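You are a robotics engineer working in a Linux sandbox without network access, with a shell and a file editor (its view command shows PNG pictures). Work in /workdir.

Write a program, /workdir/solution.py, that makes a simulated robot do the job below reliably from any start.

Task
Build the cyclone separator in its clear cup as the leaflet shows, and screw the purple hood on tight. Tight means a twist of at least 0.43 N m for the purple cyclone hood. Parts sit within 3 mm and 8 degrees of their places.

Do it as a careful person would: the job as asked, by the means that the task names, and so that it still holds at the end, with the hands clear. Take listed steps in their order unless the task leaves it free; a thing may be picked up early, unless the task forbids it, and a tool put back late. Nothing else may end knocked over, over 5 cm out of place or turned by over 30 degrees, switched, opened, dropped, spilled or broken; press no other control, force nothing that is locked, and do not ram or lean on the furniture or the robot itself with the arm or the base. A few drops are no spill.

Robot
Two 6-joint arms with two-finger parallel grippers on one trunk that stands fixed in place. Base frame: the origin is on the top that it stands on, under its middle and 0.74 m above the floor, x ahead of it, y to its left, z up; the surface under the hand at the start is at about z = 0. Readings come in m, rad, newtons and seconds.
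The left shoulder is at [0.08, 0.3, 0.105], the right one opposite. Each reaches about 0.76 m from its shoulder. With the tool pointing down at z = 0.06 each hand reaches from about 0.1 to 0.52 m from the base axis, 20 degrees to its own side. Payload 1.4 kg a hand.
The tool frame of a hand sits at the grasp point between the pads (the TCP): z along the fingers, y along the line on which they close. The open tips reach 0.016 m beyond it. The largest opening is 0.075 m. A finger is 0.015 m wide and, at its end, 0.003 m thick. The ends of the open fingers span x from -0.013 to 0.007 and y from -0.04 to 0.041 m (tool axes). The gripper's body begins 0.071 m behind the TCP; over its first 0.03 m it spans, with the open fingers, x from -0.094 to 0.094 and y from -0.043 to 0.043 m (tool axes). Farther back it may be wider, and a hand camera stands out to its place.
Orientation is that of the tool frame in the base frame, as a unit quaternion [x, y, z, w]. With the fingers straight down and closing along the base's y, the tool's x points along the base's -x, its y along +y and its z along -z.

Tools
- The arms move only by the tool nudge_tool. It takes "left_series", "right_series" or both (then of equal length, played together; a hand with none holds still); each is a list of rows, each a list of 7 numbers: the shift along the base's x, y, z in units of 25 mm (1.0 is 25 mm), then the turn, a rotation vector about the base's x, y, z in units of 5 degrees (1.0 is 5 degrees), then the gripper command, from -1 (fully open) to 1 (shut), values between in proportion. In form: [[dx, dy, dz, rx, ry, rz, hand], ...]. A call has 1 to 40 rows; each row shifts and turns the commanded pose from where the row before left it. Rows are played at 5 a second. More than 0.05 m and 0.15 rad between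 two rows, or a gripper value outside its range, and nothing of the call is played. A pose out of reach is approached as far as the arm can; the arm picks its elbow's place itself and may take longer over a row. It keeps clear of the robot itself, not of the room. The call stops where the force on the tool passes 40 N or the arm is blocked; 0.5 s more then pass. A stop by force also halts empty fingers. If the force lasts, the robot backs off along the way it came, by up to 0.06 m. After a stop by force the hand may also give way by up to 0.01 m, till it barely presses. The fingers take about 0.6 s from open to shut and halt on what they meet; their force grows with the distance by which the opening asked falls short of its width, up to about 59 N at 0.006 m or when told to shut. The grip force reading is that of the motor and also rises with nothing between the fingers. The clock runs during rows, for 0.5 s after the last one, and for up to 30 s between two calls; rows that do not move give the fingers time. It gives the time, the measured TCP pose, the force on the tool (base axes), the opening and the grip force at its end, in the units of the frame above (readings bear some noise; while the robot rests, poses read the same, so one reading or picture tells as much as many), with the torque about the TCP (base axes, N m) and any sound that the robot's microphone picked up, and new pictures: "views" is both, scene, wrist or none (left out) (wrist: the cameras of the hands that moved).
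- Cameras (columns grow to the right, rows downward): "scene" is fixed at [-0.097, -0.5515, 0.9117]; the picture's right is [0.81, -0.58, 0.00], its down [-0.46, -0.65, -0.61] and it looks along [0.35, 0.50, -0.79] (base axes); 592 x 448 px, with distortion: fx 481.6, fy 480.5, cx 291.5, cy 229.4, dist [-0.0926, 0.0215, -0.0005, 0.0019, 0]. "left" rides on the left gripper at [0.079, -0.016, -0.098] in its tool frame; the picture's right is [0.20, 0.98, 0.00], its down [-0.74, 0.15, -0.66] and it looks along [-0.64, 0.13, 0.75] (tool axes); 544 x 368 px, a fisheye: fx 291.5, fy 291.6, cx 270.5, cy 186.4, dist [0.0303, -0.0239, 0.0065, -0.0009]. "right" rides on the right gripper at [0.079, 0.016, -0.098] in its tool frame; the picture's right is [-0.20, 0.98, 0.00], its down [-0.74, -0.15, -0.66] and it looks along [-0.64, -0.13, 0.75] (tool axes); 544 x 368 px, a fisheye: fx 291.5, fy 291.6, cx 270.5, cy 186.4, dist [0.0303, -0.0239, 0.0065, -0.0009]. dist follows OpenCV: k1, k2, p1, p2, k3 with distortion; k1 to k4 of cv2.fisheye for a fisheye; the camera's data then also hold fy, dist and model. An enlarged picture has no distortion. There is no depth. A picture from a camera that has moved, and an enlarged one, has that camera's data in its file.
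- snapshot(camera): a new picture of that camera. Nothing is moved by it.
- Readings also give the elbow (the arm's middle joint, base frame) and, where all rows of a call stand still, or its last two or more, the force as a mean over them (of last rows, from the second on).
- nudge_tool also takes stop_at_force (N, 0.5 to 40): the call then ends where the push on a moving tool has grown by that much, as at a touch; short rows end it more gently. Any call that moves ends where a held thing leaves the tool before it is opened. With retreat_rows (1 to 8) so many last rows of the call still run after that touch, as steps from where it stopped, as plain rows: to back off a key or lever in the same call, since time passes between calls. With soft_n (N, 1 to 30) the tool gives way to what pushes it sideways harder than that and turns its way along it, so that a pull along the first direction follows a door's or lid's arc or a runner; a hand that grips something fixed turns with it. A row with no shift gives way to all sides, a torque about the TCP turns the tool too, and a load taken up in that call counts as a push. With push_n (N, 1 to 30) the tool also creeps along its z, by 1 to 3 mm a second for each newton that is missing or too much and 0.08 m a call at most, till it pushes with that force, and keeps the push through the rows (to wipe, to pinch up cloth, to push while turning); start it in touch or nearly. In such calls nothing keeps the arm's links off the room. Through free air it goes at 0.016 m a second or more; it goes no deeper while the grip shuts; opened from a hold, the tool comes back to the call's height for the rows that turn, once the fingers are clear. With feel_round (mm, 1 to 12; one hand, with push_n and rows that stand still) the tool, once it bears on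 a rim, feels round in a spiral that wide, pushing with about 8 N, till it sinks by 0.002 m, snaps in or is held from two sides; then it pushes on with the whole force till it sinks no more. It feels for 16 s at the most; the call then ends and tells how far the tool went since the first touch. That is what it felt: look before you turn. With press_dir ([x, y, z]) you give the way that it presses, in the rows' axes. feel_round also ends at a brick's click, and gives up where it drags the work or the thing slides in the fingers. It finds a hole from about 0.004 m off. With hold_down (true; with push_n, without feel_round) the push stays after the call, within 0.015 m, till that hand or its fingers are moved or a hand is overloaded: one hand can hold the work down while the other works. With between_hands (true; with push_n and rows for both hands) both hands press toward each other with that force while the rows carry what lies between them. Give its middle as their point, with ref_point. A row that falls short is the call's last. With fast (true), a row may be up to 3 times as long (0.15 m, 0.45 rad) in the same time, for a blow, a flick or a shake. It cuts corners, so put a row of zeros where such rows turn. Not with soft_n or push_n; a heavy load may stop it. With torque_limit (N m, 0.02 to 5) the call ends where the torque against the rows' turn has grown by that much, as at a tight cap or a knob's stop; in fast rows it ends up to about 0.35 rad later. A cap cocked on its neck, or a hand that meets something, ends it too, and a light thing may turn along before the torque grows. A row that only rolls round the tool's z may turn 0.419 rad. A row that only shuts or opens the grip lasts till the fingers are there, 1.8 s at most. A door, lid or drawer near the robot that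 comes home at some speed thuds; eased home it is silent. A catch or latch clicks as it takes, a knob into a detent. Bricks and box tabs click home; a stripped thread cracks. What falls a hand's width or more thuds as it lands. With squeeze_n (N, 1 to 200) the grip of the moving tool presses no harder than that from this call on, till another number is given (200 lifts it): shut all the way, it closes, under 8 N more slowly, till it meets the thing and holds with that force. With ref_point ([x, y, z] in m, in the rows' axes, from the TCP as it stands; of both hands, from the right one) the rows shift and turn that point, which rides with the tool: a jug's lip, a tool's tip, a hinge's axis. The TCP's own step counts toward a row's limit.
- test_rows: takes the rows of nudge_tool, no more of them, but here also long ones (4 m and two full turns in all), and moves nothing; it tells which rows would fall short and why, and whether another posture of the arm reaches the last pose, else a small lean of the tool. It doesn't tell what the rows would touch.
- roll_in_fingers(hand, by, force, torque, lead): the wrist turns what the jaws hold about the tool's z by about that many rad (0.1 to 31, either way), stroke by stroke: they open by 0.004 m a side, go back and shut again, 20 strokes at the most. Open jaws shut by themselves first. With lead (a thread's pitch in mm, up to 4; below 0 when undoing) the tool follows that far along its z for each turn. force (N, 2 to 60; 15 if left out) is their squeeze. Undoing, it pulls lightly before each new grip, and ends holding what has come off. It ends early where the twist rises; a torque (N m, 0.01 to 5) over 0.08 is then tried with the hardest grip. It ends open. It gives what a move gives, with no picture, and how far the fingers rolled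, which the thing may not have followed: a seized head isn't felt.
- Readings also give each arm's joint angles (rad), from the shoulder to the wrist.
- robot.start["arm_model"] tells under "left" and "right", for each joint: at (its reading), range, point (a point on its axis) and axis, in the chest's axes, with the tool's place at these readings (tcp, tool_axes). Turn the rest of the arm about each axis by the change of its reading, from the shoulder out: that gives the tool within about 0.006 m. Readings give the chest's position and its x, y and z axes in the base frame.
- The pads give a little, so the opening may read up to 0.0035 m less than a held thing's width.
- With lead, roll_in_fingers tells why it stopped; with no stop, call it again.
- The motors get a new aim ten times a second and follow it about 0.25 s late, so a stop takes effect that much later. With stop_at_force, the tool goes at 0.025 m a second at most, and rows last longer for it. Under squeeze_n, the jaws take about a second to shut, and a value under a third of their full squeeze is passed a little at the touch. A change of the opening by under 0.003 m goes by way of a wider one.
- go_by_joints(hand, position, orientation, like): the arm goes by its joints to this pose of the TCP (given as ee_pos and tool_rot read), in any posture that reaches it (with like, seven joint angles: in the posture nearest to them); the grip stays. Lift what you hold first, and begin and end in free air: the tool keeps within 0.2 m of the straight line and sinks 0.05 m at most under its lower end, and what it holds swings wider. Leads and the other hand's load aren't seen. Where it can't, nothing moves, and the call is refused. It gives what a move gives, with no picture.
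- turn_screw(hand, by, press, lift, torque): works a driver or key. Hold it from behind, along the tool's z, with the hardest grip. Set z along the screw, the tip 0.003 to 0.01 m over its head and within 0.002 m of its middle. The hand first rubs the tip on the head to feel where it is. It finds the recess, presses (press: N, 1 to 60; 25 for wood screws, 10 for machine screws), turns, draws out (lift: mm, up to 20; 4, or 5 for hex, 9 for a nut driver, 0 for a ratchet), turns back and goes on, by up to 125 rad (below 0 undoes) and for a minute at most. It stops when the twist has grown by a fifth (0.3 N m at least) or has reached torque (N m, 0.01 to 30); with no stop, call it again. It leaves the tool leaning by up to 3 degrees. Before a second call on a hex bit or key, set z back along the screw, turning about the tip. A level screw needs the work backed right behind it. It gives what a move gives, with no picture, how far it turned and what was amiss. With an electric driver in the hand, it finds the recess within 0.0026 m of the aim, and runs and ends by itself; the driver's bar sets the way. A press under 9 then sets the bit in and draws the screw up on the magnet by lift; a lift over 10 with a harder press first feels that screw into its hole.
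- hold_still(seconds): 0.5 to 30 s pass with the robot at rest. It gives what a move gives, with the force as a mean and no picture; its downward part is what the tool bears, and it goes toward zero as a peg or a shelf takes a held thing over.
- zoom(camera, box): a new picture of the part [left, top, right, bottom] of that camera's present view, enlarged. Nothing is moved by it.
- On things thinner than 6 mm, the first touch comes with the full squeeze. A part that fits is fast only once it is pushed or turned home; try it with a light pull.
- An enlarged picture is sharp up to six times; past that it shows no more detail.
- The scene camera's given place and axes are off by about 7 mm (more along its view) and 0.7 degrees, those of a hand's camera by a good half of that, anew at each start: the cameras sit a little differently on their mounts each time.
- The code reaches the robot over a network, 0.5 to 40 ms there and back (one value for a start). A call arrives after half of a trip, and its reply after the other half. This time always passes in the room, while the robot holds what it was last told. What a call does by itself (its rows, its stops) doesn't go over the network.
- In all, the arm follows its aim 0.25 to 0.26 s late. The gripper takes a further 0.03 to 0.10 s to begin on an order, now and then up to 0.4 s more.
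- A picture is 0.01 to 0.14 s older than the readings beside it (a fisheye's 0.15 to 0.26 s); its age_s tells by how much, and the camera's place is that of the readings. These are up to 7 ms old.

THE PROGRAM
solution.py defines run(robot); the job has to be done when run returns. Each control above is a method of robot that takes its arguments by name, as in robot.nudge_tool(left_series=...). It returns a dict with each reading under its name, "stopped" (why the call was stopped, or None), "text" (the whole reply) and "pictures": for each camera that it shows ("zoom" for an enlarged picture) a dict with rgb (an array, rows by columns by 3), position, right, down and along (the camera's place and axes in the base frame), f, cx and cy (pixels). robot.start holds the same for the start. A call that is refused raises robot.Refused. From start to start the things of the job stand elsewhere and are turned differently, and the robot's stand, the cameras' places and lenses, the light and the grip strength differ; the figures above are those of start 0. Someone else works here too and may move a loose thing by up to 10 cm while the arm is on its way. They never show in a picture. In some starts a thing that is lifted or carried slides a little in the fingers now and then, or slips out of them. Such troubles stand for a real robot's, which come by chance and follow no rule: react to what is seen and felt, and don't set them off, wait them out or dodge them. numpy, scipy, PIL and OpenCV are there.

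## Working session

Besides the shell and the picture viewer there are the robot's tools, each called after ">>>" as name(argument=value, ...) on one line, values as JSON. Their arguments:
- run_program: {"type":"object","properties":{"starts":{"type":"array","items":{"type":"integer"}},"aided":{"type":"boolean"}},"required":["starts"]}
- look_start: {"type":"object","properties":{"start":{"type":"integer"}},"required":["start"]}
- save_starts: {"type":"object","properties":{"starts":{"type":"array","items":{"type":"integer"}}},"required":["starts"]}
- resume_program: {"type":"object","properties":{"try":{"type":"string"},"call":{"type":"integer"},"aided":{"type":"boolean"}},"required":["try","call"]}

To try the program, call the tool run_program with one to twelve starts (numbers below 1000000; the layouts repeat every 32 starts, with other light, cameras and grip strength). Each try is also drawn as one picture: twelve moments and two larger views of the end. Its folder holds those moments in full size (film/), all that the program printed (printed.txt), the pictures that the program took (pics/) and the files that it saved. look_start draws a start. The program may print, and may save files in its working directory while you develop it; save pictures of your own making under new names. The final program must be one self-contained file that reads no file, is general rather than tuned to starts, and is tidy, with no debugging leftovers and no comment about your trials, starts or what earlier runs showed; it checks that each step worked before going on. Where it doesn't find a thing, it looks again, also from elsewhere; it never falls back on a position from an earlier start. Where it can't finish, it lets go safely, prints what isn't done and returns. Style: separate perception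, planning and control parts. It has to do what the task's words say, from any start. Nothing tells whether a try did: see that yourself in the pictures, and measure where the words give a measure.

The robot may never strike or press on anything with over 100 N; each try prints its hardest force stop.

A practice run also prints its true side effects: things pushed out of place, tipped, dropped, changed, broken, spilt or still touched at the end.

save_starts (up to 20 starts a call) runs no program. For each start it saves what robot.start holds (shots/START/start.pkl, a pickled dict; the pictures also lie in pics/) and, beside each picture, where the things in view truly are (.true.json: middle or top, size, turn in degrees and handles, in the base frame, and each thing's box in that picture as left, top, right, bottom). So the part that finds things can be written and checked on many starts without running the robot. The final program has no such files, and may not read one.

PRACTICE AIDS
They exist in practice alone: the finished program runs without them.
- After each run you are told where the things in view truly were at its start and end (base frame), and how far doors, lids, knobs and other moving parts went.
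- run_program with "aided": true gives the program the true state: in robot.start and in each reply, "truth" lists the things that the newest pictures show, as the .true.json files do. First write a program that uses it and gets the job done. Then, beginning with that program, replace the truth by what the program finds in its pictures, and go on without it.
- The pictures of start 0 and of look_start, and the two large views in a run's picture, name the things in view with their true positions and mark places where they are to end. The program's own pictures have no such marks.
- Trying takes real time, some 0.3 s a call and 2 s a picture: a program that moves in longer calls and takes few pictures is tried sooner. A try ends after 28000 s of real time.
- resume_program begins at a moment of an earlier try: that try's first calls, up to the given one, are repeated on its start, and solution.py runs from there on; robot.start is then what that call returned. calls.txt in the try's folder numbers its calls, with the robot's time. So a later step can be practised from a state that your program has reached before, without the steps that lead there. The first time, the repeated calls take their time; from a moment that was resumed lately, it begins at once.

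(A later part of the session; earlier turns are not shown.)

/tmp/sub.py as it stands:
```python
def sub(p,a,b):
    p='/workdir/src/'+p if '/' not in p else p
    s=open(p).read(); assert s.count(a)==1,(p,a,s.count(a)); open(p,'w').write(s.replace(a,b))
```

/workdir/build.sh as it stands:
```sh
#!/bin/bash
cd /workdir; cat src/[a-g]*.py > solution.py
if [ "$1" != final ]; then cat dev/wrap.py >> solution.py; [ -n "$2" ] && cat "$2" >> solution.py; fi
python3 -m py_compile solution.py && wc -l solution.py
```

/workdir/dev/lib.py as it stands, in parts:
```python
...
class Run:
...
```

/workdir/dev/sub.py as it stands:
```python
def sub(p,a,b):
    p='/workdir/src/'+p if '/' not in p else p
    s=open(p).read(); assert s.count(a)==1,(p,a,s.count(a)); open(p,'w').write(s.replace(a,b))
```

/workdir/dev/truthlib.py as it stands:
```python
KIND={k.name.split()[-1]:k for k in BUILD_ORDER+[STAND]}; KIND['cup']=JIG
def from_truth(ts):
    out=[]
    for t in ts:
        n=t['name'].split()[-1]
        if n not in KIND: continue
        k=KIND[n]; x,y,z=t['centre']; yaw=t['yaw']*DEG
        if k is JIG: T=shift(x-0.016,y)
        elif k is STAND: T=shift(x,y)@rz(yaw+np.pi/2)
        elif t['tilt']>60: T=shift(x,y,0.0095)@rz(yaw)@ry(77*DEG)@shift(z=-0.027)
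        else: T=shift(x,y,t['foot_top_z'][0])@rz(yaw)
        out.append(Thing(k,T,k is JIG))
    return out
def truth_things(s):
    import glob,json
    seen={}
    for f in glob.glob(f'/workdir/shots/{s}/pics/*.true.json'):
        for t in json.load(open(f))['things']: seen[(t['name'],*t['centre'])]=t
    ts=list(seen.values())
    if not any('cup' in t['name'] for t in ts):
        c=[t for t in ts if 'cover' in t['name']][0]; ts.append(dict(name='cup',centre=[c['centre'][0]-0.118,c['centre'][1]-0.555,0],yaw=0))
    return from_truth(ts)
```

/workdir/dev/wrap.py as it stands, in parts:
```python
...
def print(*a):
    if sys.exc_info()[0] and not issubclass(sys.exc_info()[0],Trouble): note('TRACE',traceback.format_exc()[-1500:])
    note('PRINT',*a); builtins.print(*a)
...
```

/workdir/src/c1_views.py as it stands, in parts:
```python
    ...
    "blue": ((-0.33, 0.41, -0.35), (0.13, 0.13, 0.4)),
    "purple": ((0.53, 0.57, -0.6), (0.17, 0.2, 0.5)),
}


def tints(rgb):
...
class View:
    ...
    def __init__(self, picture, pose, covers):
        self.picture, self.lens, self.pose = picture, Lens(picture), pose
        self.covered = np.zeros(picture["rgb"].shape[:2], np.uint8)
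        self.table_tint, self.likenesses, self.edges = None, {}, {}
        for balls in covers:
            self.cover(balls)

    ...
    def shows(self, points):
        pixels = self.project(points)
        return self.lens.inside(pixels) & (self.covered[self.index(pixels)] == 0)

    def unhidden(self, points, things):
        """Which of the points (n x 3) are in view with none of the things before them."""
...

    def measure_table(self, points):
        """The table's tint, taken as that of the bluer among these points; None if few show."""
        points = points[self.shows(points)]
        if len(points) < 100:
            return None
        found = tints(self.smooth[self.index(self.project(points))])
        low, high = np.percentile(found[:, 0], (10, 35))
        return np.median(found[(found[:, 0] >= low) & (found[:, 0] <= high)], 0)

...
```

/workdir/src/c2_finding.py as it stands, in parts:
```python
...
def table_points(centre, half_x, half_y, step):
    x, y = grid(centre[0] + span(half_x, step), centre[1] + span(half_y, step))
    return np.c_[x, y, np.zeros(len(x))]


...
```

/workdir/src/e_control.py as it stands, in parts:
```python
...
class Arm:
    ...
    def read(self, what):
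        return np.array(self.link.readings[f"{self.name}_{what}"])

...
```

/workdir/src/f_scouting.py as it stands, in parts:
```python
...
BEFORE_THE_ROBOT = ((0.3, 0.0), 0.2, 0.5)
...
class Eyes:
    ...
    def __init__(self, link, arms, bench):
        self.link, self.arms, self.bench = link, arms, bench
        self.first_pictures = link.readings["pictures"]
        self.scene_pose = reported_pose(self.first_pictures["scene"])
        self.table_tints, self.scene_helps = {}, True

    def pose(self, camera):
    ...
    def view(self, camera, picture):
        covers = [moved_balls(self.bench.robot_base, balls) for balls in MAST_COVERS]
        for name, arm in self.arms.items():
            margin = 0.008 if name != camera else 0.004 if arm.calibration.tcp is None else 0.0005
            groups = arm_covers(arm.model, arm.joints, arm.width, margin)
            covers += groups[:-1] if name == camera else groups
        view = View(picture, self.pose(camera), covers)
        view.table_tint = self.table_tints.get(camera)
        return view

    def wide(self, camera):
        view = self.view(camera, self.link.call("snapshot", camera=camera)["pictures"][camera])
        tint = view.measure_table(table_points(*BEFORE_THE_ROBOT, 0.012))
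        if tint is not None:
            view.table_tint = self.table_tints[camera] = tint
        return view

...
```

```bash
cd /workdir; cat > /tmp/ed6.py <<'EOF'
exec(open('dev/sub.py').read())
sub('c1_views.py','''    def measure_table(self, points):
        """The table's tint, taken as that of the bluer among these points; None if few show."""
        points = points[self.shows(points)]
''','''    def measure_table(self, points, things):
        """The table's tint, taken as that of the bluer among these points; None if few show."""
        points = points[self.unhidden(points, things)]
''')
sub('c1_views.py','''    "purple": ((0.53, 0.57, -0.6), (0.17, 0.2, 0.5)),
}
''','''    "purple": ((0.53, 0.57, -0.6), (0.17, 0.2, 0.5)),
}
TABLE_TINT = (-0.18, 0.09, 4.7)     # till it has been measured with the camera at hand
''')
sub('c1_views.py',"self.table_tint, self.likenesses, self.edges = None, {}, {}","self.table_tint, self.likenesses, self.edges = TABLE_TINT, {}, {}")
sub('f_scouting.py',"        self.table_tints, self.scene_helps = {}, True\n","""        self.table_tints = {camera: [] for camera in self.first_pictures}
        self.scene_helps = True
""")
sub('f_scouting.py',"        view.table_tint = self.table_tints.get(camera)\n","        view.table_tint = np.median(self.table_tints[camera] or [TABLE_TINT], 0)\n")
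sub('f_scouting.py','''        tint = view.measure_table(table_points(*BEFORE_THE_ROBOT, 0.012))
        if tint is not None:
            view.table_tint = self.table_tints[camera] = tint
''','''        tint = view.measure_table(table_points(*BEFORE_THE_ROBOT, 0.012), self.bench.things)
        if tint is not None:
            self.table_tints[camera].append(tint)
            view.table_tint = np.median(self.table_tints[camera], 0)
''')
EOF
python3 /tmp/ed6.py; python3 dev/lint.py; grep -l "left the tool\|slipped" runs/*/printed.txt | grep -v "030_\|031_" | while read f; do echo "$f: $(grep 'left the tool\|slipped' $f | cut -c1-90 | tr '\n' '|')"; done; python3 dev/digest.py 38.137 | cut -c1-170 | head -30
```

```text
unused: []
undefined: []
dups []
runs/017_start0/printed.txt:    >> ['stopped in row 6 (right hand): the held thing left the tool; the commanded pose is| 450.4 go r z 194.6 err [21.8 11.9 17.3] [ 4.4 -5.3 -1.5] F [0.4, 0.3, -0.5] M [0.01, -0.0| 450.4 turn 15 r z 194.6 err [21.8 11.9 17.3] [ 4.4 -5.3 -1.5] F [0.4, 0.3, -0.5] M [0.01,|
runs/025_start33/printed.txt: The yellow cyclone cone: the left arm was stopped: stopped in row 5 (left hand): the held |
runs/026_start34/printed.txt: The mesh shroud: the left arm was stopped: stopped in row 8 (left hand): the held thing le|
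runs/026_start37/printed.txt: The mesh shroud: the left arm was stopped: stopped in row 9 (left hand): the held thing le|
runs/029_start111/printed.txt: The small pleated cartridge: the right arm was stopped: stopped in row 9 (right hand): the|
runs/029_start98/printed.txt: The yellow cyclone cone: the right arm was stopped: stopped in row 5 (right hand): the hel|
runs/032_start160/printed.txt: The white cone deck: the left arm was stopped: stopped in row 10 (left hand): the held thi|
runs/033_start21/printed.txt: The yellow cyclone cone: the right arm was stopped: stopped in row 5 (right hand): the hel|
runs/038_start137/printed.txt: The mesh shroud: the left arm was stopped: stopped in row 8 (left hand): the held thing le|
##### 038_start137
cal resid  0.9 1.5 1.5 0.8 0.7 0.6
cal resid  0.6 0.6 0.7 0.3 1.1 1.2
84.2 survey 192s real 197 base [1.4 -13.5 0.0] true offset [1.4 -12.8 0.0 0.0 0.0 -0.1]
84.2 TUBE r c0.1 p20 |l.81 |h.78 |h.81 |a.71 |T z0.7 |a.73 |s.82 243 -85 48
118.2 SKIRT l c1.5 p15 |l.82 |h.82 |h.81 |a.74 |T z0.3 |a.69 |s.76 242 -86 59
154.6 SHROUD l c0.3 p20 |l.77 |h.76
167.5 PRINT The mesh shroud: the left arm was stopped: stopped in row 8 (left hand): the held thing left the tool; the commanded pose is now the measured one.
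171.3 SHROUD l c0.3 p20 |l.74 |h.76 |h.76 |a.73 |T z0.4 |a.69 |s.71 242 -84 84
195.4 DECK l c0.3 p20 |l.82 |h.76 |h.74 |a.72 |T z0.5 |a.63 |s.81 242 -85 102
221.3 CONE l c0.5 p25 |l.69 |h.66 |h.63 |a.63 |T z-0.3 |a.55 |s.82 273 -102 95
253.1 CONE r c0.4 p20 |l.69 |h.64 |h.64 |a.67 |T z-0.3 |a.62 |s.83 242 -49 95
297.3 CONE r c0.3 p20 |l.71 |h.67 |h.65 |a.64 |T z-0.9 |a.68 |s.80 211 -103 95
330.4 CONE r c7.1 p30 |l.71 |h.67 |h.71 |a.64 |T z-1.3 |a.59 |s.70 242 -121 95
363.8 CONE l c7.2 p35 |l.68 |h.76 |h.71 |a.53 |T z-0.9 |a.55 |s.73 210 -68 95
404.2 CONE r c14.1 p-15^^^^
411.4 CONE r c15.7 p-15 |l.76 |h.63 |h.66 |a.49 |T z-1.0 |a.51 |s.83(#321 mv[-0.4, 3.1, -0.6, 0.9, 1.1, -0.0] err[-1.4 -0.5 0.2]) 273 -66 95
450.6 DISC r c0.1 p20 |l.77 |h.73 |h.70 |a.60 |T z-0.1 |a.64 |s.73 242 -84 131
478.3 CARTRIDGE l c0.9 p20 |l.69 |h.74 |h.72 |a.59 |T z0.7 |a.62 |s.74 242 -86 141
521.2 HOOD r c0.5 p30 |l.72 |h.69(#353 mv[-0.3, -0.0, 0.6, -0.1, 0.0, 0.0] err[-0.2 -1.5 4.1]) |h.70 |a.00 |T z1.2 |a.00 |s.70 242 -85 138
643.9 == tighten 443s real 1488 turned 446 last 0.62 base 0.07
650.3 END real 1491
650.3 END maxrss MB 276 cpu 84
Mz 24 0.08 0.08 0.11 0.03 0.08 0.04 0.45 0.62
```

```bash
cd /workdir; ./build.sh dev; rm -rf old/src_039; cp -r src old/src_039; python3 - <<'EOF'
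exec(open('/workdir/dev/lib.py').read())
r=Run('38.137'); print([t for v in r.views for t in v['truth'] if 'hood' in t['name']][-1])
EOF
```

```text
2678 solution.py
{'name': 'purple cyclone hood', 'centre': [0.242, -0.085, 0.138], 'size': [0.13, 0.13, 0.106], 'yaw': 37.0, 'tilt': 0, 'foot_top_z': [0.085, 0.191]}
```

>>> run_program(starts=[194,196,198,199,200,202,203,205,206,207,215,218], aided=true)

```text
start 194: the program ran to its end; ended at 615 s after 515 calls; force stops 0; side effects: none; picture: runs/039_start194/film.png
truly, at the start (base frame, m): grey dust tube middle [0.133, 0.027, 0.034], turned 92.0 degrees; orange dust skirt middle [0.24, 0.099, 0.014], turned -98.0 degrees; mesh shroud middle [0.427, 0.089, 0.025], turned -82.0 degrees; white cone deck middle [0.522, 0.261, 0.01], turned -39.0 degrees; yellow cyclone cone middle [0.285, -0.187, 0.027], turned 34.0 degrees; yellow cyclone cone middle [0.459, -0.015, 0.027], turned -103.0 degrees; yellow cyclone cone middle [0.475, -0.088, 0.027], turned 109.0 degrees; yellow cyclone cone middle [0.165, -0.13, 0.027], turned 50.0 degrees; yellow cyclone cone middle [0.203, -0.2, 0.027], turned -154.0 degrees; yellow cyclone cone middle [0.134, -0.247, 0.027], turned -110.0 degrees; blue vortex disc middle [0.419, -0.262, 0.018], turned -92.0 degrees; small pleated cartridge middle [0.251, -0.46, 0.015], turned 22.0 degrees; purple cyclone hood middle [0.438, -0.408, 0.053], turned 90.0 degrees; cone stand middle [0.282, -0.28, 0.02], turned -90.0 degrees; clear turbo brush cover middle [0.426, 0.47, 0.029], turned -90.0 degrees; red comb middle [0.302, 0.47, 0.024], turned -90.0 degrees
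truly, at the end (base frame, m): mesh shroud middle [0.292, -0.084, 0.084], turned -120.0 degrees; yellow cyclone cone middle [0.263, -0.066, 0.095], turned -119.0 degrees; blue vortex disc middle [0.294, -0.084, 0.131], turned -32.0 degrees; small pleated cartridge middle [0.294, -0.084, 0.141], turned 112.0 degrees; purple cyclone hood middle [0.292, -0.085, 0.132], turned 79.0 degrees; bearing block middle [0.247, 0.502, 0.022], turned -90.0 degrees; bearing block middle [0.247, 0.438, 0.022], turned -90.0 degrees; red comb middle [0.302, 0.47, 0.024], turned -90.0 degrees; comb board middle [0.272, 0.47, 0.011], turned -90.0 degrees; clear turbo brush cover middle [0.426, 0.47, 0.029], turned -90.0 degrees; turbo brush shell middle [0.308, 0.695, 0.026], turned -90.0 degrees
end; to do: 0 tight True real 1263

start 196: the program ran to its end; ended at 598 s after 574 calls; force stops 0; side effects: none; picture: runs/039_start196/film.png
truly, at the start (base frame, m): grey dust tube middle [0.144, 0.154, 0.034], turned 90.0 degrees; orange dust skirt middle [0.248, 0.291, 0.014], turned 44.0 degrees; mesh shroud middle [0.429, 0.132, 0.025], turned -88.0 degrees; white cone deck middle [0.427, 0.344, 0.01], turned -16.0 degrees; yellow cyclone cone middle [0.199, 0.07, 0.027], turned 120.0 degrees; yellow cyclone cone middle [0.167, -0.1, 0.01], turned 14.0 degrees; yellow cyclone cone middle [0.326, 0.098, 0.027], turned 30.0 degrees; yellow cyclone cone middle [0.442, -0.126, 0.027], turned -158.0 degrees; yellow cyclone cone middle [0.189, -0.324, 0.027], turned -157.0 degrees; yellow cyclone cone middle [0.19, -0.06, 0.027], turned -38.0 degrees; blue vortex disc middle [0.422, -0.21, 0.018], turned -93.0 degrees; small pleated cartridge middle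 [0.374, -0.348, 0.015], turned 90.0 degrees; purple cyclone hood middle [0.537, -0.373, 0.053], turned -136.0 degrees; cone stand middle [0.216, -0.201, 0.02], turned -74.0 degrees; clear turbo brush cover middle [0.426, 0.52, 0.029], turned -90.0 degrees; red comb middle [0.302, 0.52, 0.024], turned -90.0 degrees
truly, at the end (base frame, m): grey dust tube middle [0.292, -0.035, 0.048], turned 64.0 degrees; orange dust skirt middle [0.292, -0.035, 0.059], turned -26.0 degrees; mesh shroud middle [0.293, -0.035, 0.084], turned -117.0 degrees; yellow cyclone cone middle [0.292, -0.07, 0.095], turned -2.0 degrees; yellow cyclone cone middle [0.323, -0.053, 0.095], turned 35.0 degrees; yellow cyclone cone middle [0.294, 0.0, 0.095], turned -78.0 degrees; blue vortex disc middle [0.292, -0.036, 0.131], turned -31.0 degrees; small pleated cartridge middle [0.293, -0.036, 0.141], turned 140.0 degrees; purple cyclone hood middle [0.292, -0.035, 0.132], turned -170.0 degrees; bearing block middle [0.247, 0.488, 0.022], turned -90.0 degrees; red comb middle [0.302, 0.52, 0.024], turned -90.0 degrees; bearing block middle [0.247, 0.552, 0.022], turned -90.0 degrees; comb board middle [0.272, 0.52, 0.011], turned -90.0 degrees; clear turbo brush cover middle [0.426, 0.52, 0.029], turned -90.0 degrees; turbo brush shell middle [0.308, 0.745, 0.026], turned -90.0 degrees
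end; to do: 0 tight True real 1218

start 198: the program ran to its end; ended at 623 s after 522 calls; force stops 0; side effects: none; picture: runs/039_start198/film.png
truly, at the start (base frame, m): grey dust tube middle [0.319, 0.196, 0.034], turned -113.0 degrees; orange dust skirt middle [0.199, 0.017, 0.014], turned -25.0 degrees; mesh shroud middle [0.395, 0.054, 0.025], turned -88.0 degrees; white cone deck middle [0.452, 0.208, 0.01], turned 152.0 degrees; yellow cyclone cone middle [0.115, -0.121, 0.027], turned 98.0 degrees; yellow cyclone cone middle [0.074, -0.495, 0.027], turned 41.0 degrees; yellow cyclone cone middle [0.324, -0.453, 0.027], turned 28.0 degrees; yellow cyclone cone middle [0.188, -0.08, 0.027], turned 79.0 degrees; yellow cyclone cone middle [0.144, -0.181, 0.027], turned 119.0 degrees; yellow cyclone cone middle [0.425, -0.231, 0.027], turned -53.0 degrees; blue vortex disc middle [0.436, -0.335, 0.018], turned -2.0 degrees; small pleated cartridge middle [0.182, -0.395, 0.015], turned -104.0 degrees; purple cyclone hood middle [0.504, -0.48, 0.053], turned 102.0 degrees; clear turbo brush cover middle [0.426, 0.42, 0.029], turned -90.0 degrees; cone stand middle [0.282, -0.33, 0.02], turned -90.0 degrees; red comb middle [0.302, 0.42, 0.024], turned -90.0 degrees
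truly, at the end (base frame, m): grey dust tube middle [0.293, -0.134, 0.048], turned -158.0 degrees; orange dust skirt middle [0.292, -0.134, 0.059], turned -38.0 degrees; mesh shroud middle [0.293, -0.135, 0.084], turned -88.0 degrees; white cone deck middle [0.293, -0.135, 0.102], turned 90.0 degrees; yellow cyclone cone middle [0.323, -0.119, 0.095], turned 67.0 degrees; yellow cyclone cone middle [0.323, -0.153, 0.095], turned 126.0 degrees; yellow cyclone cone middle [0.262, -0.153, 0.095], turned 111.0 degrees; yellow cyclone cone middle [0.293, -0.1, 0.095], turned 113.0 degrees; yellow cyclone cone middle [0.263, -0.118, 0.095], turned 106.0 degrees; yellow cyclone cone middle [0.292, -0.171, 0.095], turned 25.0 degrees; blue vortex disc middle [0.293, -0.135, 0.131], turned 30.0 degrees; small pleated cartridge middle [0.293, -0.134, 0.141], turned -83.0 degrees; purple cyclone hood middle [0.292, -0.135, 0.132], turned 83.0 degrees; cone stand middle [0.282, -0.33, 0.02], turned -90.0 degrees; clear cyclone cup middle [0.308, -0.135, 0.049], turned -91.0 degrees
end; to do: 0 tight True real 1277

start 199: the program ran to its end; ended at 628 s after 591 calls; force stops 0; side effects: none; picture: runs/039_start199/film.png
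truly, at the start (base frame, m): grey dust tube middle [0.173, 0.222, 0.034], turned 9.0 degrees; orange dust skirt middle [0.247, 0.406, 0.014], turned -167.0 degrees; mesh shroud middle [0.429, 0.256, 0.025], turned -87.0 degrees; white cone deck middle [0.544, 0.421, 0.01], turned 179.0 degrees; yellow cyclone cone middle [0.495, -0.002, 0.027], turned -2.0 degrees; yellow cyclone cone middle [0.36, -0.13, 0.027], turned 48.0 degrees; yellow cyclone cone middle [0.388, -0.282, 0.027], turned 136.0 degrees; yellow cyclone cone middle [0.166, -0.177, 0.027], turned 0.0 degrees; yellow cyclone cone middle [0.434, 0.0, 0.027], turned -94.0 degrees; yellow cyclone cone middle [0.428, 0.06, 0.027], turned 28.0 degrees; blue vortex disc middle [0.455, -0.102, 0.018], turned -18.0 degrees; small pleated cartridge middle [0.297, -0.279, 0.015], turned 149.0 degrees; purple cyclone hood middle [0.49, -0.257, 0.053], turned -95.0 degrees; cone stand middle [0.282, -0.13, 0.02], turned -90.0 degrees; clear cyclone cup middle [0.308, 0.065, 0.049], turned -90.0 degrees; cyclone leaflet middle [0.636, 0.065, 0.133], turned -90.0 degrees
truly, at the end (base frame, m): orange dust skirt middle [0.293, 0.065, 0.059], turned 94.0 degrees; yellow cyclone cone middle [0.293, 0.1, 0.095], turned 40.0 degrees; blue vortex disc middle [0.291, 0.064, 0.131], turned 29.0 degrees; small pleated cartridge middle [0.291, 0.064, 0.141], turned -140.0 degrees; purple cyclone hood middle [0.292, 0.065, 0.132], turned -121.0 degrees; red comb middle [0.302, 0.62, 0.024], turned -90.0 degrees; comb board middle [0.272, 0.62, 0.011], turned -90.0 degrees; clear turbo brush cover middle [0.426, 0.62, 0.029], turned -90.0 degrees
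end; to do: 0 tight True real 1495

start 200: the program ran to its end; ended at 585 s after 527 calls; force stops 0; side effects: none; picture: runs/039_start200/film.png
truly, at the start (base frame, m): grey dust tube middle [0.395, 0.335, 0.034], turned -76.0 degrees; orange dust skirt middle [0.248, 0.264, 0.014], turned 54.0 degrees; mesh shroud middle [0.411, 0.188, 0.025], turned -91.0 degrees; white cone deck middle [0.522, 0.369, 0.01], turned 45.0 degrees; yellow cyclone cone middle [0.217, -0.319, 0.027], turned -135.0 degrees; yellow cyclone cone middle [0.446, -0.037, 0.027], turned 118.0 degrees; yellow cyclone cone middle [0.266, -0.325, 0.027], turned -177.0 degrees; yellow cyclone cone middle [0.247, 0.139, 0.027], turned 141.0 degrees; yellow cyclone cone middle [0.163, -0.185, 0.027], turned -84.0 degrees; yellow cyclone cone middle [0.119, -0.08, 0.027], turned 29.0 degrees; blue vortex disc middle [0.452, -0.147, 0.018], turned -103.0 degrees; small pleated cartridge middle [0.127, -0.003, 0.015], turned -98.0 degrees; purple cyclone hood middle [0.458, -0.324, 0.053], turned 116.0 degrees; cone stand middle [0.282, -0.18, 0.02], turned -90.0 degrees; clear turbo brush cover middle [0.426, 0.57, 0.029], turned -90.0 degrees; bearing block middle [0.247, 0.538, 0.022], turned -90.0 degrees
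truly, at the end (base frame, m): grey dust tube middle [0.293, 0.015, 0.048], turned -131.0 degrees; orange dust skirt middle [0.293, 0.016, 0.059], turned 5.0 degrees; mesh shroud middle [0.293, 0.015, 0.084], turned -132.0 degrees; white cone deck middle [0.292, 0.014, 0.102], turned -31.0 degrees; yellow cyclone cone middle [0.262, -0.003, 0.095], turned -95.0 degrees; yellow cyclone cone middle [0.323, 0.031, 0.095], turned 136.0 degrees; yellow cyclone cone middle [0.262, 0.033, 0.095], turned 140.0 degrees; yellow cyclone cone middle [0.293, 0.049, 0.095], turned -30.0 degrees; yellow cyclone cone middle [0.322, -0.003, 0.095], turned 78.0 degrees; blue vortex disc middle [0.292, 0.015, 0.131], turned -91.0 degrees; small pleated cartridge middle [0.292, 0.014, 0.141], turned -78.0 degrees; purple cyclone hood middle [0.292, 0.015, 0.132], turned 69.0 degrees; comb board middle [0.272, 0.57, 0.011], turned -90.0 degrees; clear turbo brush cover middle [0.426, 0.57, 0.029], turned -90.0 degrees; cone stand middle [0.282, -0.18, 0.02], turned -90.0 degrees
end; to do: 0 tight True real 1230

start 202: the program ran to its end; ended at 576 s after 525 calls; force stops 0; side effects: none; picture: runs/039_start202/film.png
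truly, at the start (base frame, m): grey dust tube middle [0.448, -0.114, 0.034], turned -117.0 degrees; orange dust skirt middle [0.316, 0.012, 0.014], turned -62.0 degrees; mesh shroud middle [0.213, -0.181, 0.025], turned -20.0 degrees; white cone deck middle [0.484, 0.035, 0.01], turned -44.0 degrees; yellow cyclone cone middle [0.332, -0.637, 0.027], turned -80.0 degrees; yellow cyclone cone middle [0.163, -0.579, 0.027], turned -139.0 degrees; yellow cyclone cone middle [0.231, -0.686, 0.027], turned 17.0 degrees; yellow cyclone cone middle [0.484, -0.4, 0.027], turned 71.0 degrees; yellow cyclone cone middle [0.159, -0.656, 0.027], turned 101.0 degrees; yellow cyclone cone middle [0.19, -0.447, 0.027], turned 97.0 degrees; blue vortex disc middle [0.452, -0.491, 0.018], turned -87.0 degrees; small pleated cartridge middle [0.093, -0.603, 0.015], turned 93.0 degrees; purple cyclone hood middle [0.492, -0.708, 0.053], turned -20.0 degrees; clear turbo brush cover middle [0.426, 0.22, 0.029], turned -90.0 degrees; clear cyclone cup middle [0.308, -0.335, 0.049], turned -90.0 degrees; red comb middle [0.302, 0.22, 0.024], turned -90.0 degrees
truly, at the end (base frame, m): grey dust tube middle [0.293, -0.334, 0.048], turned -157.0 degrees; orange dust skirt middle [0.293, -0.334, 0.059], turned -152.0 degrees; mesh shroud middle [0.293, -0.335, 0.084], turned -55.0 degrees; yellow cyclone cone middle [0.263, -0.353, 0.095], turned -8.0 degrees; yellow cyclone cone middle [0.293, -0.37, 0.095], turned -116.0 degrees; yellow cyclone cone middle [0.263, -0.318, 0.095], turned 108.0 degrees; yellow cyclone cone middle [0.323, -0.318, 0.095], turned 62.0 degrees; yellow cyclone cone middle [0.293, -0.3, 0.095], turned 178.0 degrees; yellow cyclone cone middle [0.324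, -0.352, 0.095], turned -162.0 degrees; blue vortex disc middle [0.293, -0.336, 0.131], turned -90.0 degrees; small pleated cartridge middle [0.293, -0.336, 0.141], turned 156.0 degrees; purple cyclone hood middle [0.292, -0.335, 0.132], turned -66.0 degrees; cone stand middle [0.282, -0.53, 0.02], turned -90.0 degrees; turbo brush shell middle [0.308, 0.445, 0.026], turned -90.0 degrees; clear cyclone cup middle [0.308, -0.335, 0.049], turned -91.0 degrees; small brush roll middle [0.262, 0.67, 0.034], turned -90.0 degrees
The orange dust skirt: it is no longer where it was seen.
end; to do: 0 tight True real 1399

start 203: the program ran to its end; ended at 606 s after 539 calls; force stops 0; side effects: none; picture: runs/039_start203/film.png
truly, at the start (base frame, m): grey dust tube middle [0.138, 0.133, 0.034], turned 11.0 degrees; orange dust skirt middle [0.244, 0.271, 0.014], turned -66.0 degrees; mesh shroud middle [0.389, 0.173, 0.025], turned -93.0 degrees; white cone deck middle [0.458, 0.308, 0.01], turned -86.0 degrees; yellow cyclone cone middle [0.127, -0.028, 0.027], turned 144.0 degrees; yellow cyclone cone middle [0.215, 0.122, 0.027], turned 79.0 degrees; yellow cyclone cone middle [0.381, -0.389, 0.027], turned 129.0 degrees; yellow cyclone cone middle [0.447, -0.174, 0.027], turned -16.0 degrees; yellow cyclone cone middle [0.371, -0.164, 0.027], turned 137.0 degrees; yellow cyclone cone middle [0.428, -0.119, 0.027], turned 74.0 degrees; blue vortex disc middle [0.461, -0.024, 0.018], turned 161.0 degrees; small pleated cartridge middle [0.175, -0.18, 0.015], turned -63.0 degrees; purple cyclone hood middle [0.545, -0.369, 0.053], turned -118.0 degrees; cone stand middle [0.282, -0.23, 0.02], turned -90.0 degrees; clear turbo brush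 cover middle [0.426, 0.52, 0.029], turned -90.0 degrees; red comb middle [0.302, 0.52, 0.024], turned -90.0 degrees
truly, at the end (base frame, m): grey dust tube middle [0.293, -0.035, 0.048], turned -14.0 degrees; orange dust skirt middle [0.293, -0.035, 0.059], turned -133.0 degrees; mesh shroud middle [0.292, -0.034, 0.084], turned -125.0 degrees; white cone deck middle [0.292, -0.034, 0.102], turned -153.0 degrees; yellow cyclone cone middle [0.321, -0.053, 0.095], turned -179.0 degrees; yellow cyclone cone middle [0.323, -0.019, 0.095], turned -45.0 degrees; yellow cyclone cone middle [0.291, -0.069, 0.095], turned -178.0 degrees; yellow cyclone cone middle [0.294, 0.0, 0.095], turned 148.0 degrees; blue vortex disc middle [0.291, -0.035, 0.131], turned 148.0 degrees; small pleated cartridge middle [0.291, -0.036, 0.141], turned -30.0 degrees; purple cyclone hood middle [0.292, -0.035, 0.132], turned -114.0 degrees; cone stand middle [0.282, -0.23, 0.02], turned -90.0 degrees
end; to do: 0 tight True real 1266

start 205: the program ran to its end; ended at 574 s after 551 calls; force stops 0; side effects: none; picture: runs/039_start205/film.png
truly, at the start (base frame, m): grey dust tube middle [0.44, -0.325, 0.034], turned -60.0 degrees; orange dust skirt middle [0.217, -0.055, 0.014], turned -56.0 degrees; mesh shroud middle [0.417, -0.142, 0.025], turned 24.0 degrees; white cone deck middle [0.567, 0.048, 0.01], turned -68.0 degrees; yellow cyclone cone middle [0.182, -0.306, 0.027], turned 37.0 degrees; yellow cyclone cone middle [0.267, -0.203, 0.027], turned 87.0 degrees; yellow cyclone cone middle [0.318, -0.643, 0.027], turned 65.0 degrees; yellow cyclone cone middle [0.091, -0.47, 0.027], turned 80.0 degrees; yellow cyclone cone middle [0.192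, -0.546, 0.027], turned -93.0 degrees; yellow cyclone cone middle [0.357, -0.465, 0.027], turned 81.0 degrees; blue vortex disc middle [0.455, -0.505, 0.018], turned -67.0 degrees; small pleated cartridge middle [0.086, -0.645, 0.015], turned -47.0 degrees; purple cyclone hood middle [0.555, -0.658, 0.053], turned 88.0 degrees; clear turbo brush cover middle [0.426, 0.22, 0.029], turned -90.0 degrees; clear cyclone cup middle [0.308, -0.335, 0.049], turned -90.0 degrees; red comb middle [0.302, 0.22, 0.024], turned -90.0 degrees
truly, at the end (base frame, m): grey dust tube middle [0.293, -0.335, 0.048], turned -71.0 degrees; orange dust skirt middle [0.293, -0.334, 0.059], turned -106.0 degrees; mesh shroud middle [0.293, -0.335, 0.084], turned -2.0 degrees; yellow cyclone cone middle [0.322, -0.319, 0.095], turned 3.0 degrees; yellow cyclone cone middle [0.292, -0.301, 0.095], turned 116.0 degrees; yellow cyclone cone middle [0.323, -0.353, 0.095], turned 153.0 degrees; yellow cyclone cone middle [0.262, -0.318, 0.095], turned -77.0 degrees; yellow cyclone cone middle [0.262, -0.353, 0.095], turned 103.0 degrees; blue vortex disc middle [0.292, -0.336, 0.131], turned -30.0 degrees; small pleated cartridge middle [0.292, -0.337, 0.141], turned 36.0 degrees; purple cyclone hood middle [0.292, -0.335, 0.132], turned 30.0 degrees; turbo brush shell middle [0.308, 0.445, 0.026], turned -90.0 degrees; small brush roll middle [0.262, 0.67, 0.034], turned -90.0 degrees; green turbine middle [0.343, 0.671, 0.034], turned -90.0 degrees; bearing block middle [0.247, 0.252, 0.022], turned -90.0 degrees; axle board middle [0.357, 0.67, 0.019], turned -90.0 degrees
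end; to do: 0 tight True real 1148

start 206: the program ran to its end; ended at 620 s after 624 calls; force stops 0; side effects: none; picture: runs/039_start206/film.png
truly, at the start (base frame, m): grey dust tube middle [0.187, 0.11, 0.034], turned 94.0 degrees; orange dust skirt middle [0.338, 0.443, 0.014], turned 129.0 degrees; mesh shroud middle [0.427, 0.258, 0.025], turned 104.0 degrees; white cone deck middle [0.555, 0.44, 0.01], turned 18.0 degrees; yellow cyclone cone middle [0.368, -0.221, 0.027], turned 9.0 degrees; yellow cyclone cone middle [0.105, 0.124, 0.027], turned 149.0 degrees; yellow cyclone cone middle [0.157, -0.223, 0.027], turned 94.0 degrees; yellow cyclone cone middle [0.494, 0.076, 0.027], turned 58.0 degrees; yellow cyclone cone middle [0.426, 0.045, 0.027], turned -25.0 degrees; yellow cyclone cone middle [0.107, -0.074, 0.027], turned 107.0 degrees; blue vortex disc middle [0.441, -0.078, 0.018], turned -72.0 degrees; small pleated cartridge middle [0.36, -0.317, 0.015], turned 35.0 degrees; purple cyclone hood middle [0.519, -0.263, 0.053], turned -142.0 degrees; cone stand middle [0.282, -0.13, 0.02], turned -90.0 degrees; clear cyclone cup middle [0.308, 0.065, 0.049], turned -90.0 degrees; cyclone leaflet middle [0.636, 0.065, 0.133], turned -90.0 degrees
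truly, at the end (base frame, m): yellow cyclone cone middle [0.263, 0.083, 0.095], turned 160.0 degrees; blue vortex disc middle [0.293, 0.066, 0.131], turned -30.0 degrees; small pleated cartridge middle [0.292, 0.066, 0.141], turned 104.0 degrees; purple cyclone hood middle [0.292, 0.065, 0.132], turned -171.0 degrees
The orange dust skirt: the left arm was stopped: stopped in row 9 (left hand): the held thing left the tool; the commanded pose is now the measured one.
The orange dust skirt: something near it has been moved.
end; to do: 0 tight True real 1356

start 207: the program ran to its end; ended at 633 s after 549 calls; force stops 0; side effects: none; picture: runs/039_start207/film.png
truly, at the start (base frame, m): grey dust tube middle [0.153, -0.015, 0.034], turned -88.0 degrees; orange dust skirt middle [0.257, 0.131, 0.014], turned 107.0 degrees; mesh shroud middle [0.436, 0.132, 0.025], turned 83.0 degrees; white cone deck middle [0.486, 0.289, 0.01], turned -50.0 degrees; yellow cyclone cone middle [0.176, -0.091, 0.027], turned 17.0 degrees; yellow cyclone cone middle [0.187, -0.353, 0.027], turned 153.0 degrees; yellow cyclone cone middle [0.215, -0.478, 0.027], turned 23.0 degrees; yellow cyclone cone middle [0.375, -0.186, 0.027], turned 31.0 degrees; yellow cyclone cone middle [0.122, -0.102, 0.027], turned 62.0 degrees; yellow cyclone cone middle [0.313, -0.48, 0.027], turned -100.0 degrees; blue vortex disc middle [0.463, -0.134, 0.018], turned -87.0 degrees; small pleated cartridge middle [0.159, -0.244, 0.015], turned -164.0 degrees; purple cyclone hood middle [0.436, -0.299, 0.053], turned 98.0 degrees; cone stand middle [0.282, -0.28, 0.02], turned -90.0 degrees; clear turbo brush cover middle [0.426, 0.47, 0.029], turned -90.0 degrees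; red comb middle [0.302, 0.47, 0.024], turned -90.0 degrees
truly, at the end (base frame, m): grey dust tube middle [0.292, -0.084, 0.048], turned -121.0 degrees; orange dust skirt middle [0.293, -0.083, 0.059], turned 73.0 degrees; mesh shroud middle [0.293, -0.084, 0.084], turned 47.0 degrees; white cone deck middle [0.293, -0.084, 0.102], turned -91.0 degrees; yellow cyclone cone middle [0.294, -0.049, 0.095], turned 72.0 degrees; yellow cyclone cone middle [0.324, -0.067, 0.095], turned -118.0 degrees; yellow cyclone cone middle [0.263, -0.101, 0.095], turned 125.0 degrees; yellow cyclone cone middle [0.324, -0.102, 0.095], turned -13.0 degrees; yellow cyclone cone middle [0.263, -0.066, 0.095], turned 40.0 degrees; yellow cyclone cone middle [0.293, -0.119, 0.095], turned 41.0 degrees; blue vortex disc middle [0.293, -0.083, 0.131], turned -91.0 degrees; small pleated cartridge middle [0.293, -0.084, 0.141], turned 27.0 degrees; purple cyclone hood middle [0.292, -0.085, 0.132], turned 48.0 degrees; cone stand middle [0.282, -0.28, 0.02], turned -90.0 degrees
end; to do: 0 tight True real 1278

start 215: the program ran to its end; ended at 644 s after 576 calls; force stops 0; side effects: none; picture: runs/039_start215/film.png
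truly, at the start (base frame, m): grey dust tube middle [0.23, -0.11, 0.034], turned -164.0 degrees; orange dust skirt middle [0.204, 0.022, 0.014], turned -141.0 degrees; mesh shroud middle [0.404, 0.001, 0.025], turned -89.0 degrees; white cone deck middle [0.574, 0.092, 0.01], turned 143.0 degrees; yellow cyclone cone middle [0.082, -0.472, 0.027], turned -163.0 degrees; yellow cyclone cone middle [0.354, -0.108, 0.027], turned 152.0 degrees; yellow cyclone cone middle [0.321, -0.563, 0.01], turned -140.0 degrees; yellow cyclone cone middle [0.142, -0.331, 0.027], turned 115.0 degrees; yellow cyclone cone middle [0.403, -0.639, 0.027], turned -65.0 degrees; yellow cyclone cone middle [0.118, -0.578, 0.027], turned 83.0 degrees; blue vortex disc middle [0.426, -0.433, 0.018], turned -90.0 degrees; small pleated cartridge middle [0.292, -0.621, 0.015], turned -167.0 degrees; purple cyclone hood middle [0.539, -0.596, 0.053], turned -165.0 degrees; clear turbo brush cover middle [0.426, 0.32, 0.029], turned -90.0 degrees; red comb middle [0.302, 0.32, 0.024], turned -90.0 degrees; comb board middle [0.272, 0.32, 0.011], turned -90.0 degrees
truly, at the end (base frame, m): grey dust tube middle [0.293, -0.234, 0.048], turned 164.0 degrees; orange dust skirt middle [0.293, -0.233, 0.059], turned 164.0 degrees; mesh shroud middle [0.293, -0.234, 0.084], turned -92.0 degrees; yellow cyclone cone middle [0.263, -0.252, 0.095], turned -17.0 degrees; yellow cyclone cone middle [0.294, -0.2, 0.095], turned -150.0 degrees; yellow cyclone cone middle [0.264, -0.217, 0.095], turned -35.0 degrees; yellow cyclone cone middle [0.294, -0.269, 0.095], turned -14.0 degrees; yellow cyclone cone middle [0.324, -0.252, 0.095], turned 135.0 degrees; blue vortex disc middle [0.293, -0.235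, 0.131], turned -30.0 degrees; small pleated cartridge middle [0.293, -0.235, 0.141], turned -78.0 degrees; purple cyclone hood middle [0.292, -0.235, 0.132], turned 156.0 degrees; cone stand middle [0.297, -0.455, 0.02], turned -85.0 degrees; clear cyclone cup middle [0.308, -0.235, 0.049], turned -91.0 degrees
end; to do: 0 tight True real 1423

start 218: the program ran to its end; ended at 634 s after 550 calls; force stops 0; side effects: none; picture: runs/039_start218/film.png
truly, at the start (base frame, m): grey dust tube middle [0.091, 0.086, 0.034], turned 118.0 degrees; orange dust skirt middle [0.235, 0.303, 0.014], turned -27.0 degrees; mesh shroud middle [0.427, 0.128, 0.025], turned -169.0 degrees; white cone deck middle [0.47, 0.299, 0.01], turned 175.0 degrees; yellow cyclone cone middle [0.137, -0.235, 0.027], turned 148.0 degrees; yellow cyclone cone middle [0.157, -0.343, 0.027], turned 57.0 degrees; yellow cyclone cone middle [0.108, -0.073, 0.027], turned -123.0 degrees; yellow cyclone cone middle [0.137, 0.005, 0.027], turned -148.0 degrees; yellow cyclone cone middle [0.343, -0.147, 0.027], turned -166.0 degrees; yellow cyclone cone middle [0.37, -0.395, 0.027], turned -165.0 degrees; blue vortex disc middle [0.443, -0.213, 0.018], turned 175.0 degrees; small pleated cartridge middle [0.235, -0.384, 0.015], turned -94.0 degrees; purple cyclone hood middle [0.498, -0.366, 0.053], turned 90.0 degrees; cone stand middle [0.282, -0.23, 0.02], turned -90.0 degrees; clear turbo brush cover middle [0.426, 0.52, 0.029], turned -90.0 degrees; red comb middle [0.302, 0.52, 0.024], turned -90.0 degrees
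truly, at the end (base frame, m): orange dust skirt middle [0.292, -0.035, 0.059], turned -116.0 degrees; yellow cyclone cone middle [0.294, 0.0, 0.095], turned -127.0 degrees; blue vortex disc middle [0.294, -0.035, 0.131], turned -150.0 degrees; small pleated cartridge middle [0.293, -0.035, 0.141], turned 13.0 degrees; purple cyclone hood middle [0.292, -0.035, 0.132], turned 47.0 degrees; cone stand middle [0.282, -0.23, 0.02], turned -90.0 degrees
end; to do: 0 tight True real 1344
```

```bash
cd /workdir; for d in runs/039_*; do echo "$d: $(grep -h 'clear_view' $d/notes.txt | sed 's/.*real [0-9]* //' | tr '\n' ';') $(grep -h "== tighten" $d/notes.txt | sed 's/.*turned/   turned/')"; grep -h "MOVED\|TRACE" $d/notes.txt | cut -c1-170; grep -h -B3 "PRINT.*no longer" $d/notes.txt | grep "measure_loose\|LEFT" | cut -c1-200; done; python3 dev/final.py 39 | sed 's/hood(0,0,6)//'; grep -n "PRINT" runs/039_start206/notes.txt | cut -c1-80
```

```text
runs/039_start194: [0, 3] hidden 0.06;    turned 451 last 0.67 base 0.08
runs/039_start196: [0, 3] hidden 0.11;    turned 450 last 0.69 base 0.07
runs/039_start198: [3, 0] hidden 0.08;    turned 449 last 0.66 base 0.09
runs/039_start199: [0, 3] hidden 0.13;    turned 453 last 0.66 base 0.07
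runs/039_start200: [0, 0] hidden 0.13;    turned 447 last 0.64 base 0.07
runs/039_start202: [0, 0] hidden 0.37;    turned 458 last 0.68 base 0.10
 106.2 #96 measure_loose v47 0.3s skirt sup 0.07 n 656 moved [13.4 -12.2 1.6 -0.1 -0.8 0.0] err[-33.8 2.8 0.5] tilt 0.7/0 true[365 -2 14]
runs/039_start203: [3, 0] hidden 0.06;    turned 449 last 0.69 base 0.07
runs/039_start205: [0, 3] hidden 0.04;    turned 454 last 0.64 base 0.08
runs/039_start206: [3, 0] hidden 0.03;    turned 453 last 0.74 base 0.09
 130.2 #128 find_moved v79 0.2s mesh shroud MOVED by 55 err[2.0 -0.8 -0.4] tilt 0.2/0 true[466 221 25]
runs/039_start207: [3, 0] hidden 0.04;    turned 449 last 0.68 base 0.09
runs/039_start215: [3, 0] hidden 0.08;    turned 455 last 0.71 base 0.07
runs/039_start218: [3, 0] hidden 0.08;    turned 452 last 0.71 base 0.08
039_start194 tube(0,0,0) skir(0,0,0) shro(0,0,0) deck(0,0,0) disc(1,0,0) cart(1,0,0)  cones r 35 35 35 34 35 35
039_start196 tube(-1,0,0) skir(-1,-1,0) shro(0,-1,0) deck(0,-1,0) disc(-1,-1,0) cart(-1,-1,0)  cones r 34 36 36 34 34 36
039_start198 tube(0,1,0) skir(0,1,0) shro(0,0,0) deck(0,-1,0) disc(0,0,0) cart(0,0,0)  cones r 35 36 36 34 34 36
039_start199 tube(1,1,0) skir(0,0,0) shro(0,0,0) deck(0,-1,0) disc(-1,-1,0) cart(-1,-1,0)  cones r 35 35 35 35 34 34
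039_start200 tube(0,0,0) skir(1,1,0) shro(0,0,0) deck(-1,0,0) disc(-1,1,0) cart(-1,0,0)  cones r 35 34 35 36 35 34
039_start202 tube(1,1,0) skir(1,1,0) shro(0,1,0) deck(0,1,0) disc(-1,0,0) cart(-1,0,0)  cones r 35 35 36 35 35 35
039_start203 tube(0,0,0) skir(0,-1,0) shro(0,0,0) deck(1,-1,0) disc(1,-1,0) cart(1,0,0)  cones r 36 34 35 35 36 34
039_start205 tube(1,0,0) skir(1,0,0) shro(0,-1,0) deck(0,-2,0) disc(0,-1,0) cart(-1,-1,0)  cones r 34 33 36 36 35 36
039_start206 tube(1,0,0) skir(1,-1,0) shro(1,0,0) deck(2,0,0) disc(1,0,0) cart(0,0,0)  cones r 34 36 34 35 35 37
039_start207 tube(0,1,0) skir(0,1,0) shro(1,0,0) deck(0,0,0) disc(0,1,0) cart(0,0,0)  cones r 36 35 34 35 35 34
039_start215 tube(1,0,0) skir(1,1,0) shro(1,0,0) deck(2,0,0) disc(1,0,0) cart(1,0,0)  cones r 34 34 37 33 35 36
039_start218 tube(-1,0,0) skir(-1,-1,0) shro(0,-1,0) deck(0,-1,0) disc(0,-1,0) cart(-1,-1,0)  cones r 33 36 34 36 37 34
106: 121.7 PRINT The orange dust skirt: the left arm was stopped: stopped in row
113: 130.2 PRINT The orange dust skirt: something near it has been moved.
```

```bash
cd /workdir; sed -n 92,118p runs/039_start206/notes.txt | cut -c1-210; python3 - <<'EOF'
exec(open('/workdir/dev/lib.py').read())
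r=Run('39.206'); last={}
for v in r.views[:90]:
    for t in v['truth']:
        k=t['name'].split()[-1]
        if k in('shroud','skirt','deck'):
            s=(tuple(t['centre']),t['tilt'],t['yaw'])
            if last.get(k)!=s: print(v['num'],v['clock'],k,s); last[k]=s
EOF
```

```text
 103.2    l v0.03T at [293 66 79] err [0.0 0.1 7.0 -0.4 -0.2 0.2] F [-0 0 6] Mz -0.02 w 45.0
 103.2 == lower 4s real 192 True z 0.0
 106.9    l v0.06 at [282 78 120] err [0.6 0.3 -1.5 0.2 0.2 0.2] F [-0 -0 -1] Mz 0.03 w 58.9
 106.9 #74 measure_assembly v56 0.2s sup 0.68 n 607 top moves [-0.7 -0.3 0.4] [-0.1 -0.0 -0.1]
 106.9 #75 measure_seated v56 0.2s tube sup 0.81 n 220 moved [0.6 -0.1 0.4 0.2 0.1 -0.0] err[-0.7 -0.3 0.3] tilt 0.1/0 true[293 65 48]
 106.9 == inspect 2s real 198 fixed True off [0.9 -0.3 0.0] err[-0.1 0.0 -0.5] tilt 0.0/0 true[293 65 48]
 106.9 == first_move 0s real 207 MOVE ORANGE DUST SKIRT left cost 0.2 pitch 20 skew 0 final True[-27 5 121 35 90 4] to[298 62 45]
 113.4    l v0.20 at [328 433 78] err [0.0 1.9 1.9 0.4 -0.3 0.1] F [-0 -0 0] Mz -0.03 w 74.7
 113.4 #101 measure_loose v67 0.3s skirt sup 0.82 n 652 moved [-1.7 0.6 2.5 0.7 -0.1 0.0] err[-0.5 2.2 2.5] tilt 0.8/0 true[338 443 14]
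 115.6    l v0.06 at [340 441 36] err [0.2 1.3 0.2 0.1 -0.3 0.1] F [1 -1 0] Mz 0.03 w 74.7
 118.4    l v0.06 at [340 440 59] err [-0.2 -0.2 -2.1 0.0 0.1 -0.0] F [0 -1 -1] Mz 0.00 w 52.0
 118.4 #103 measure_held v68 0.2s skirt sup 0.81 n 555 moved [-1.5 0.4 0.1 -0.0 0.2 0.0] err[-1.1 1.3 2.5] tilt 0.8/0 true[337 444 37]
 121.7   >> ['stopped in row 9 (left hand): the held thing left the tool; the commanded pose is now the measured one']
 121.7    l v0.15 at [380 276 143] err [85.9 212.2 5.4 -0.9 -2.5 32.5] F [0 0 1] Mz -0.02 w 0.1
 121.7 PRINT The orange dust skirt: the left arm was stopped: stopped in row 9 (left hand): the held thing left the tool; the commanded pose is now the measured one.
 125.5    l v0.06 at [361 276 183] err [-1.4 0.6 -1.9 0.0 -0.0 0.0] F [0 1 -2] Mz -0.04 w 11.1
 125.5 #116 find v78 0.3s orange dust skirt 1 of 1 least 0.62 [363 392 14]err[1.5 1.4 0.0] tilt 0.1/0 true[355 394 14]
 125.5 == first_move 0s real 236 MOVE ORANGE DUST SKIRT left cost 0.4 pitch 20 skew -0 final True[-18 4 122 35 87 -2] to[298 62 45]
 130.2    l v0.20 at [343 387 77] err [0.5 -0.1 0.7 0.4 0.2 -0.1] F [-1 0 1] Mz 0.05 w 74.9
 130.2 #127 find v79 0.1s mesh shroud 1 of 1 least 0.62 [474 217 25]err[2.0 -0.8 -0.4] tilt 0.2/0 true[466 221 25]
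 130.2 #128 find_moved v79 0.2s mesh shroud MOVED by 55 err[2.0 -0.8 -0.4] tilt 0.2/0 true[466 221 25]
 130.2 PRINT The orange dust skirt: something near it has been moved.
 134.0    l v0.06 at [329 383 118] err [0.2 -0.3 -0.7 0.1 0.2 0.0] F [1 -0 -1] Mz 0.02 w 74.9
 134.0 == first_move 0s real 252 MOVE ORANGE DUST SKIRT left cost 0.6 pitch 20 skew -0 final True[-16 5 121 38 98 28] to[298 62 45]
 137.4    l v0.20 at [349 378 76] err [0.4 0.4 -0.3 -0.1 0.1 0.2] F [-0 0 0] Mz -0.02 w 74.9
 137.4 #155 measure_loose v90 0.3s skirt sup 0.81 n 652 moved [-1.9 1.1 2.0 0.8 -0.0 0.0] err[-0.5 2.3 2.0] tilt 0.8/0 true[355 394 14]
 139.5    l v0.06 at [358 389 36] err [0.3 0.0 0.8 -0.1 -0.1 -0.0] F [-0 -1 0] Mz 0.05 w 74.9
0 15.2 skirt ((0.338, 0.443, 0.014), 0, 129.0)
0 15.2 shroud ((0.427, 0.258, 0.025), 0, 104.0)
0 15.2 deck ((0.555, 0.44, 0.01), 0, 18.0)
66 113.4 shroud ((0.466, 0.221, 0.025), 0, 108.0)
68 118.4 skirt ((0.337, 0.444, 0.037), 0, 129.0)
69 125.5 skirt ((0.355, 0.394, 0.014), 0, 123.0)
```

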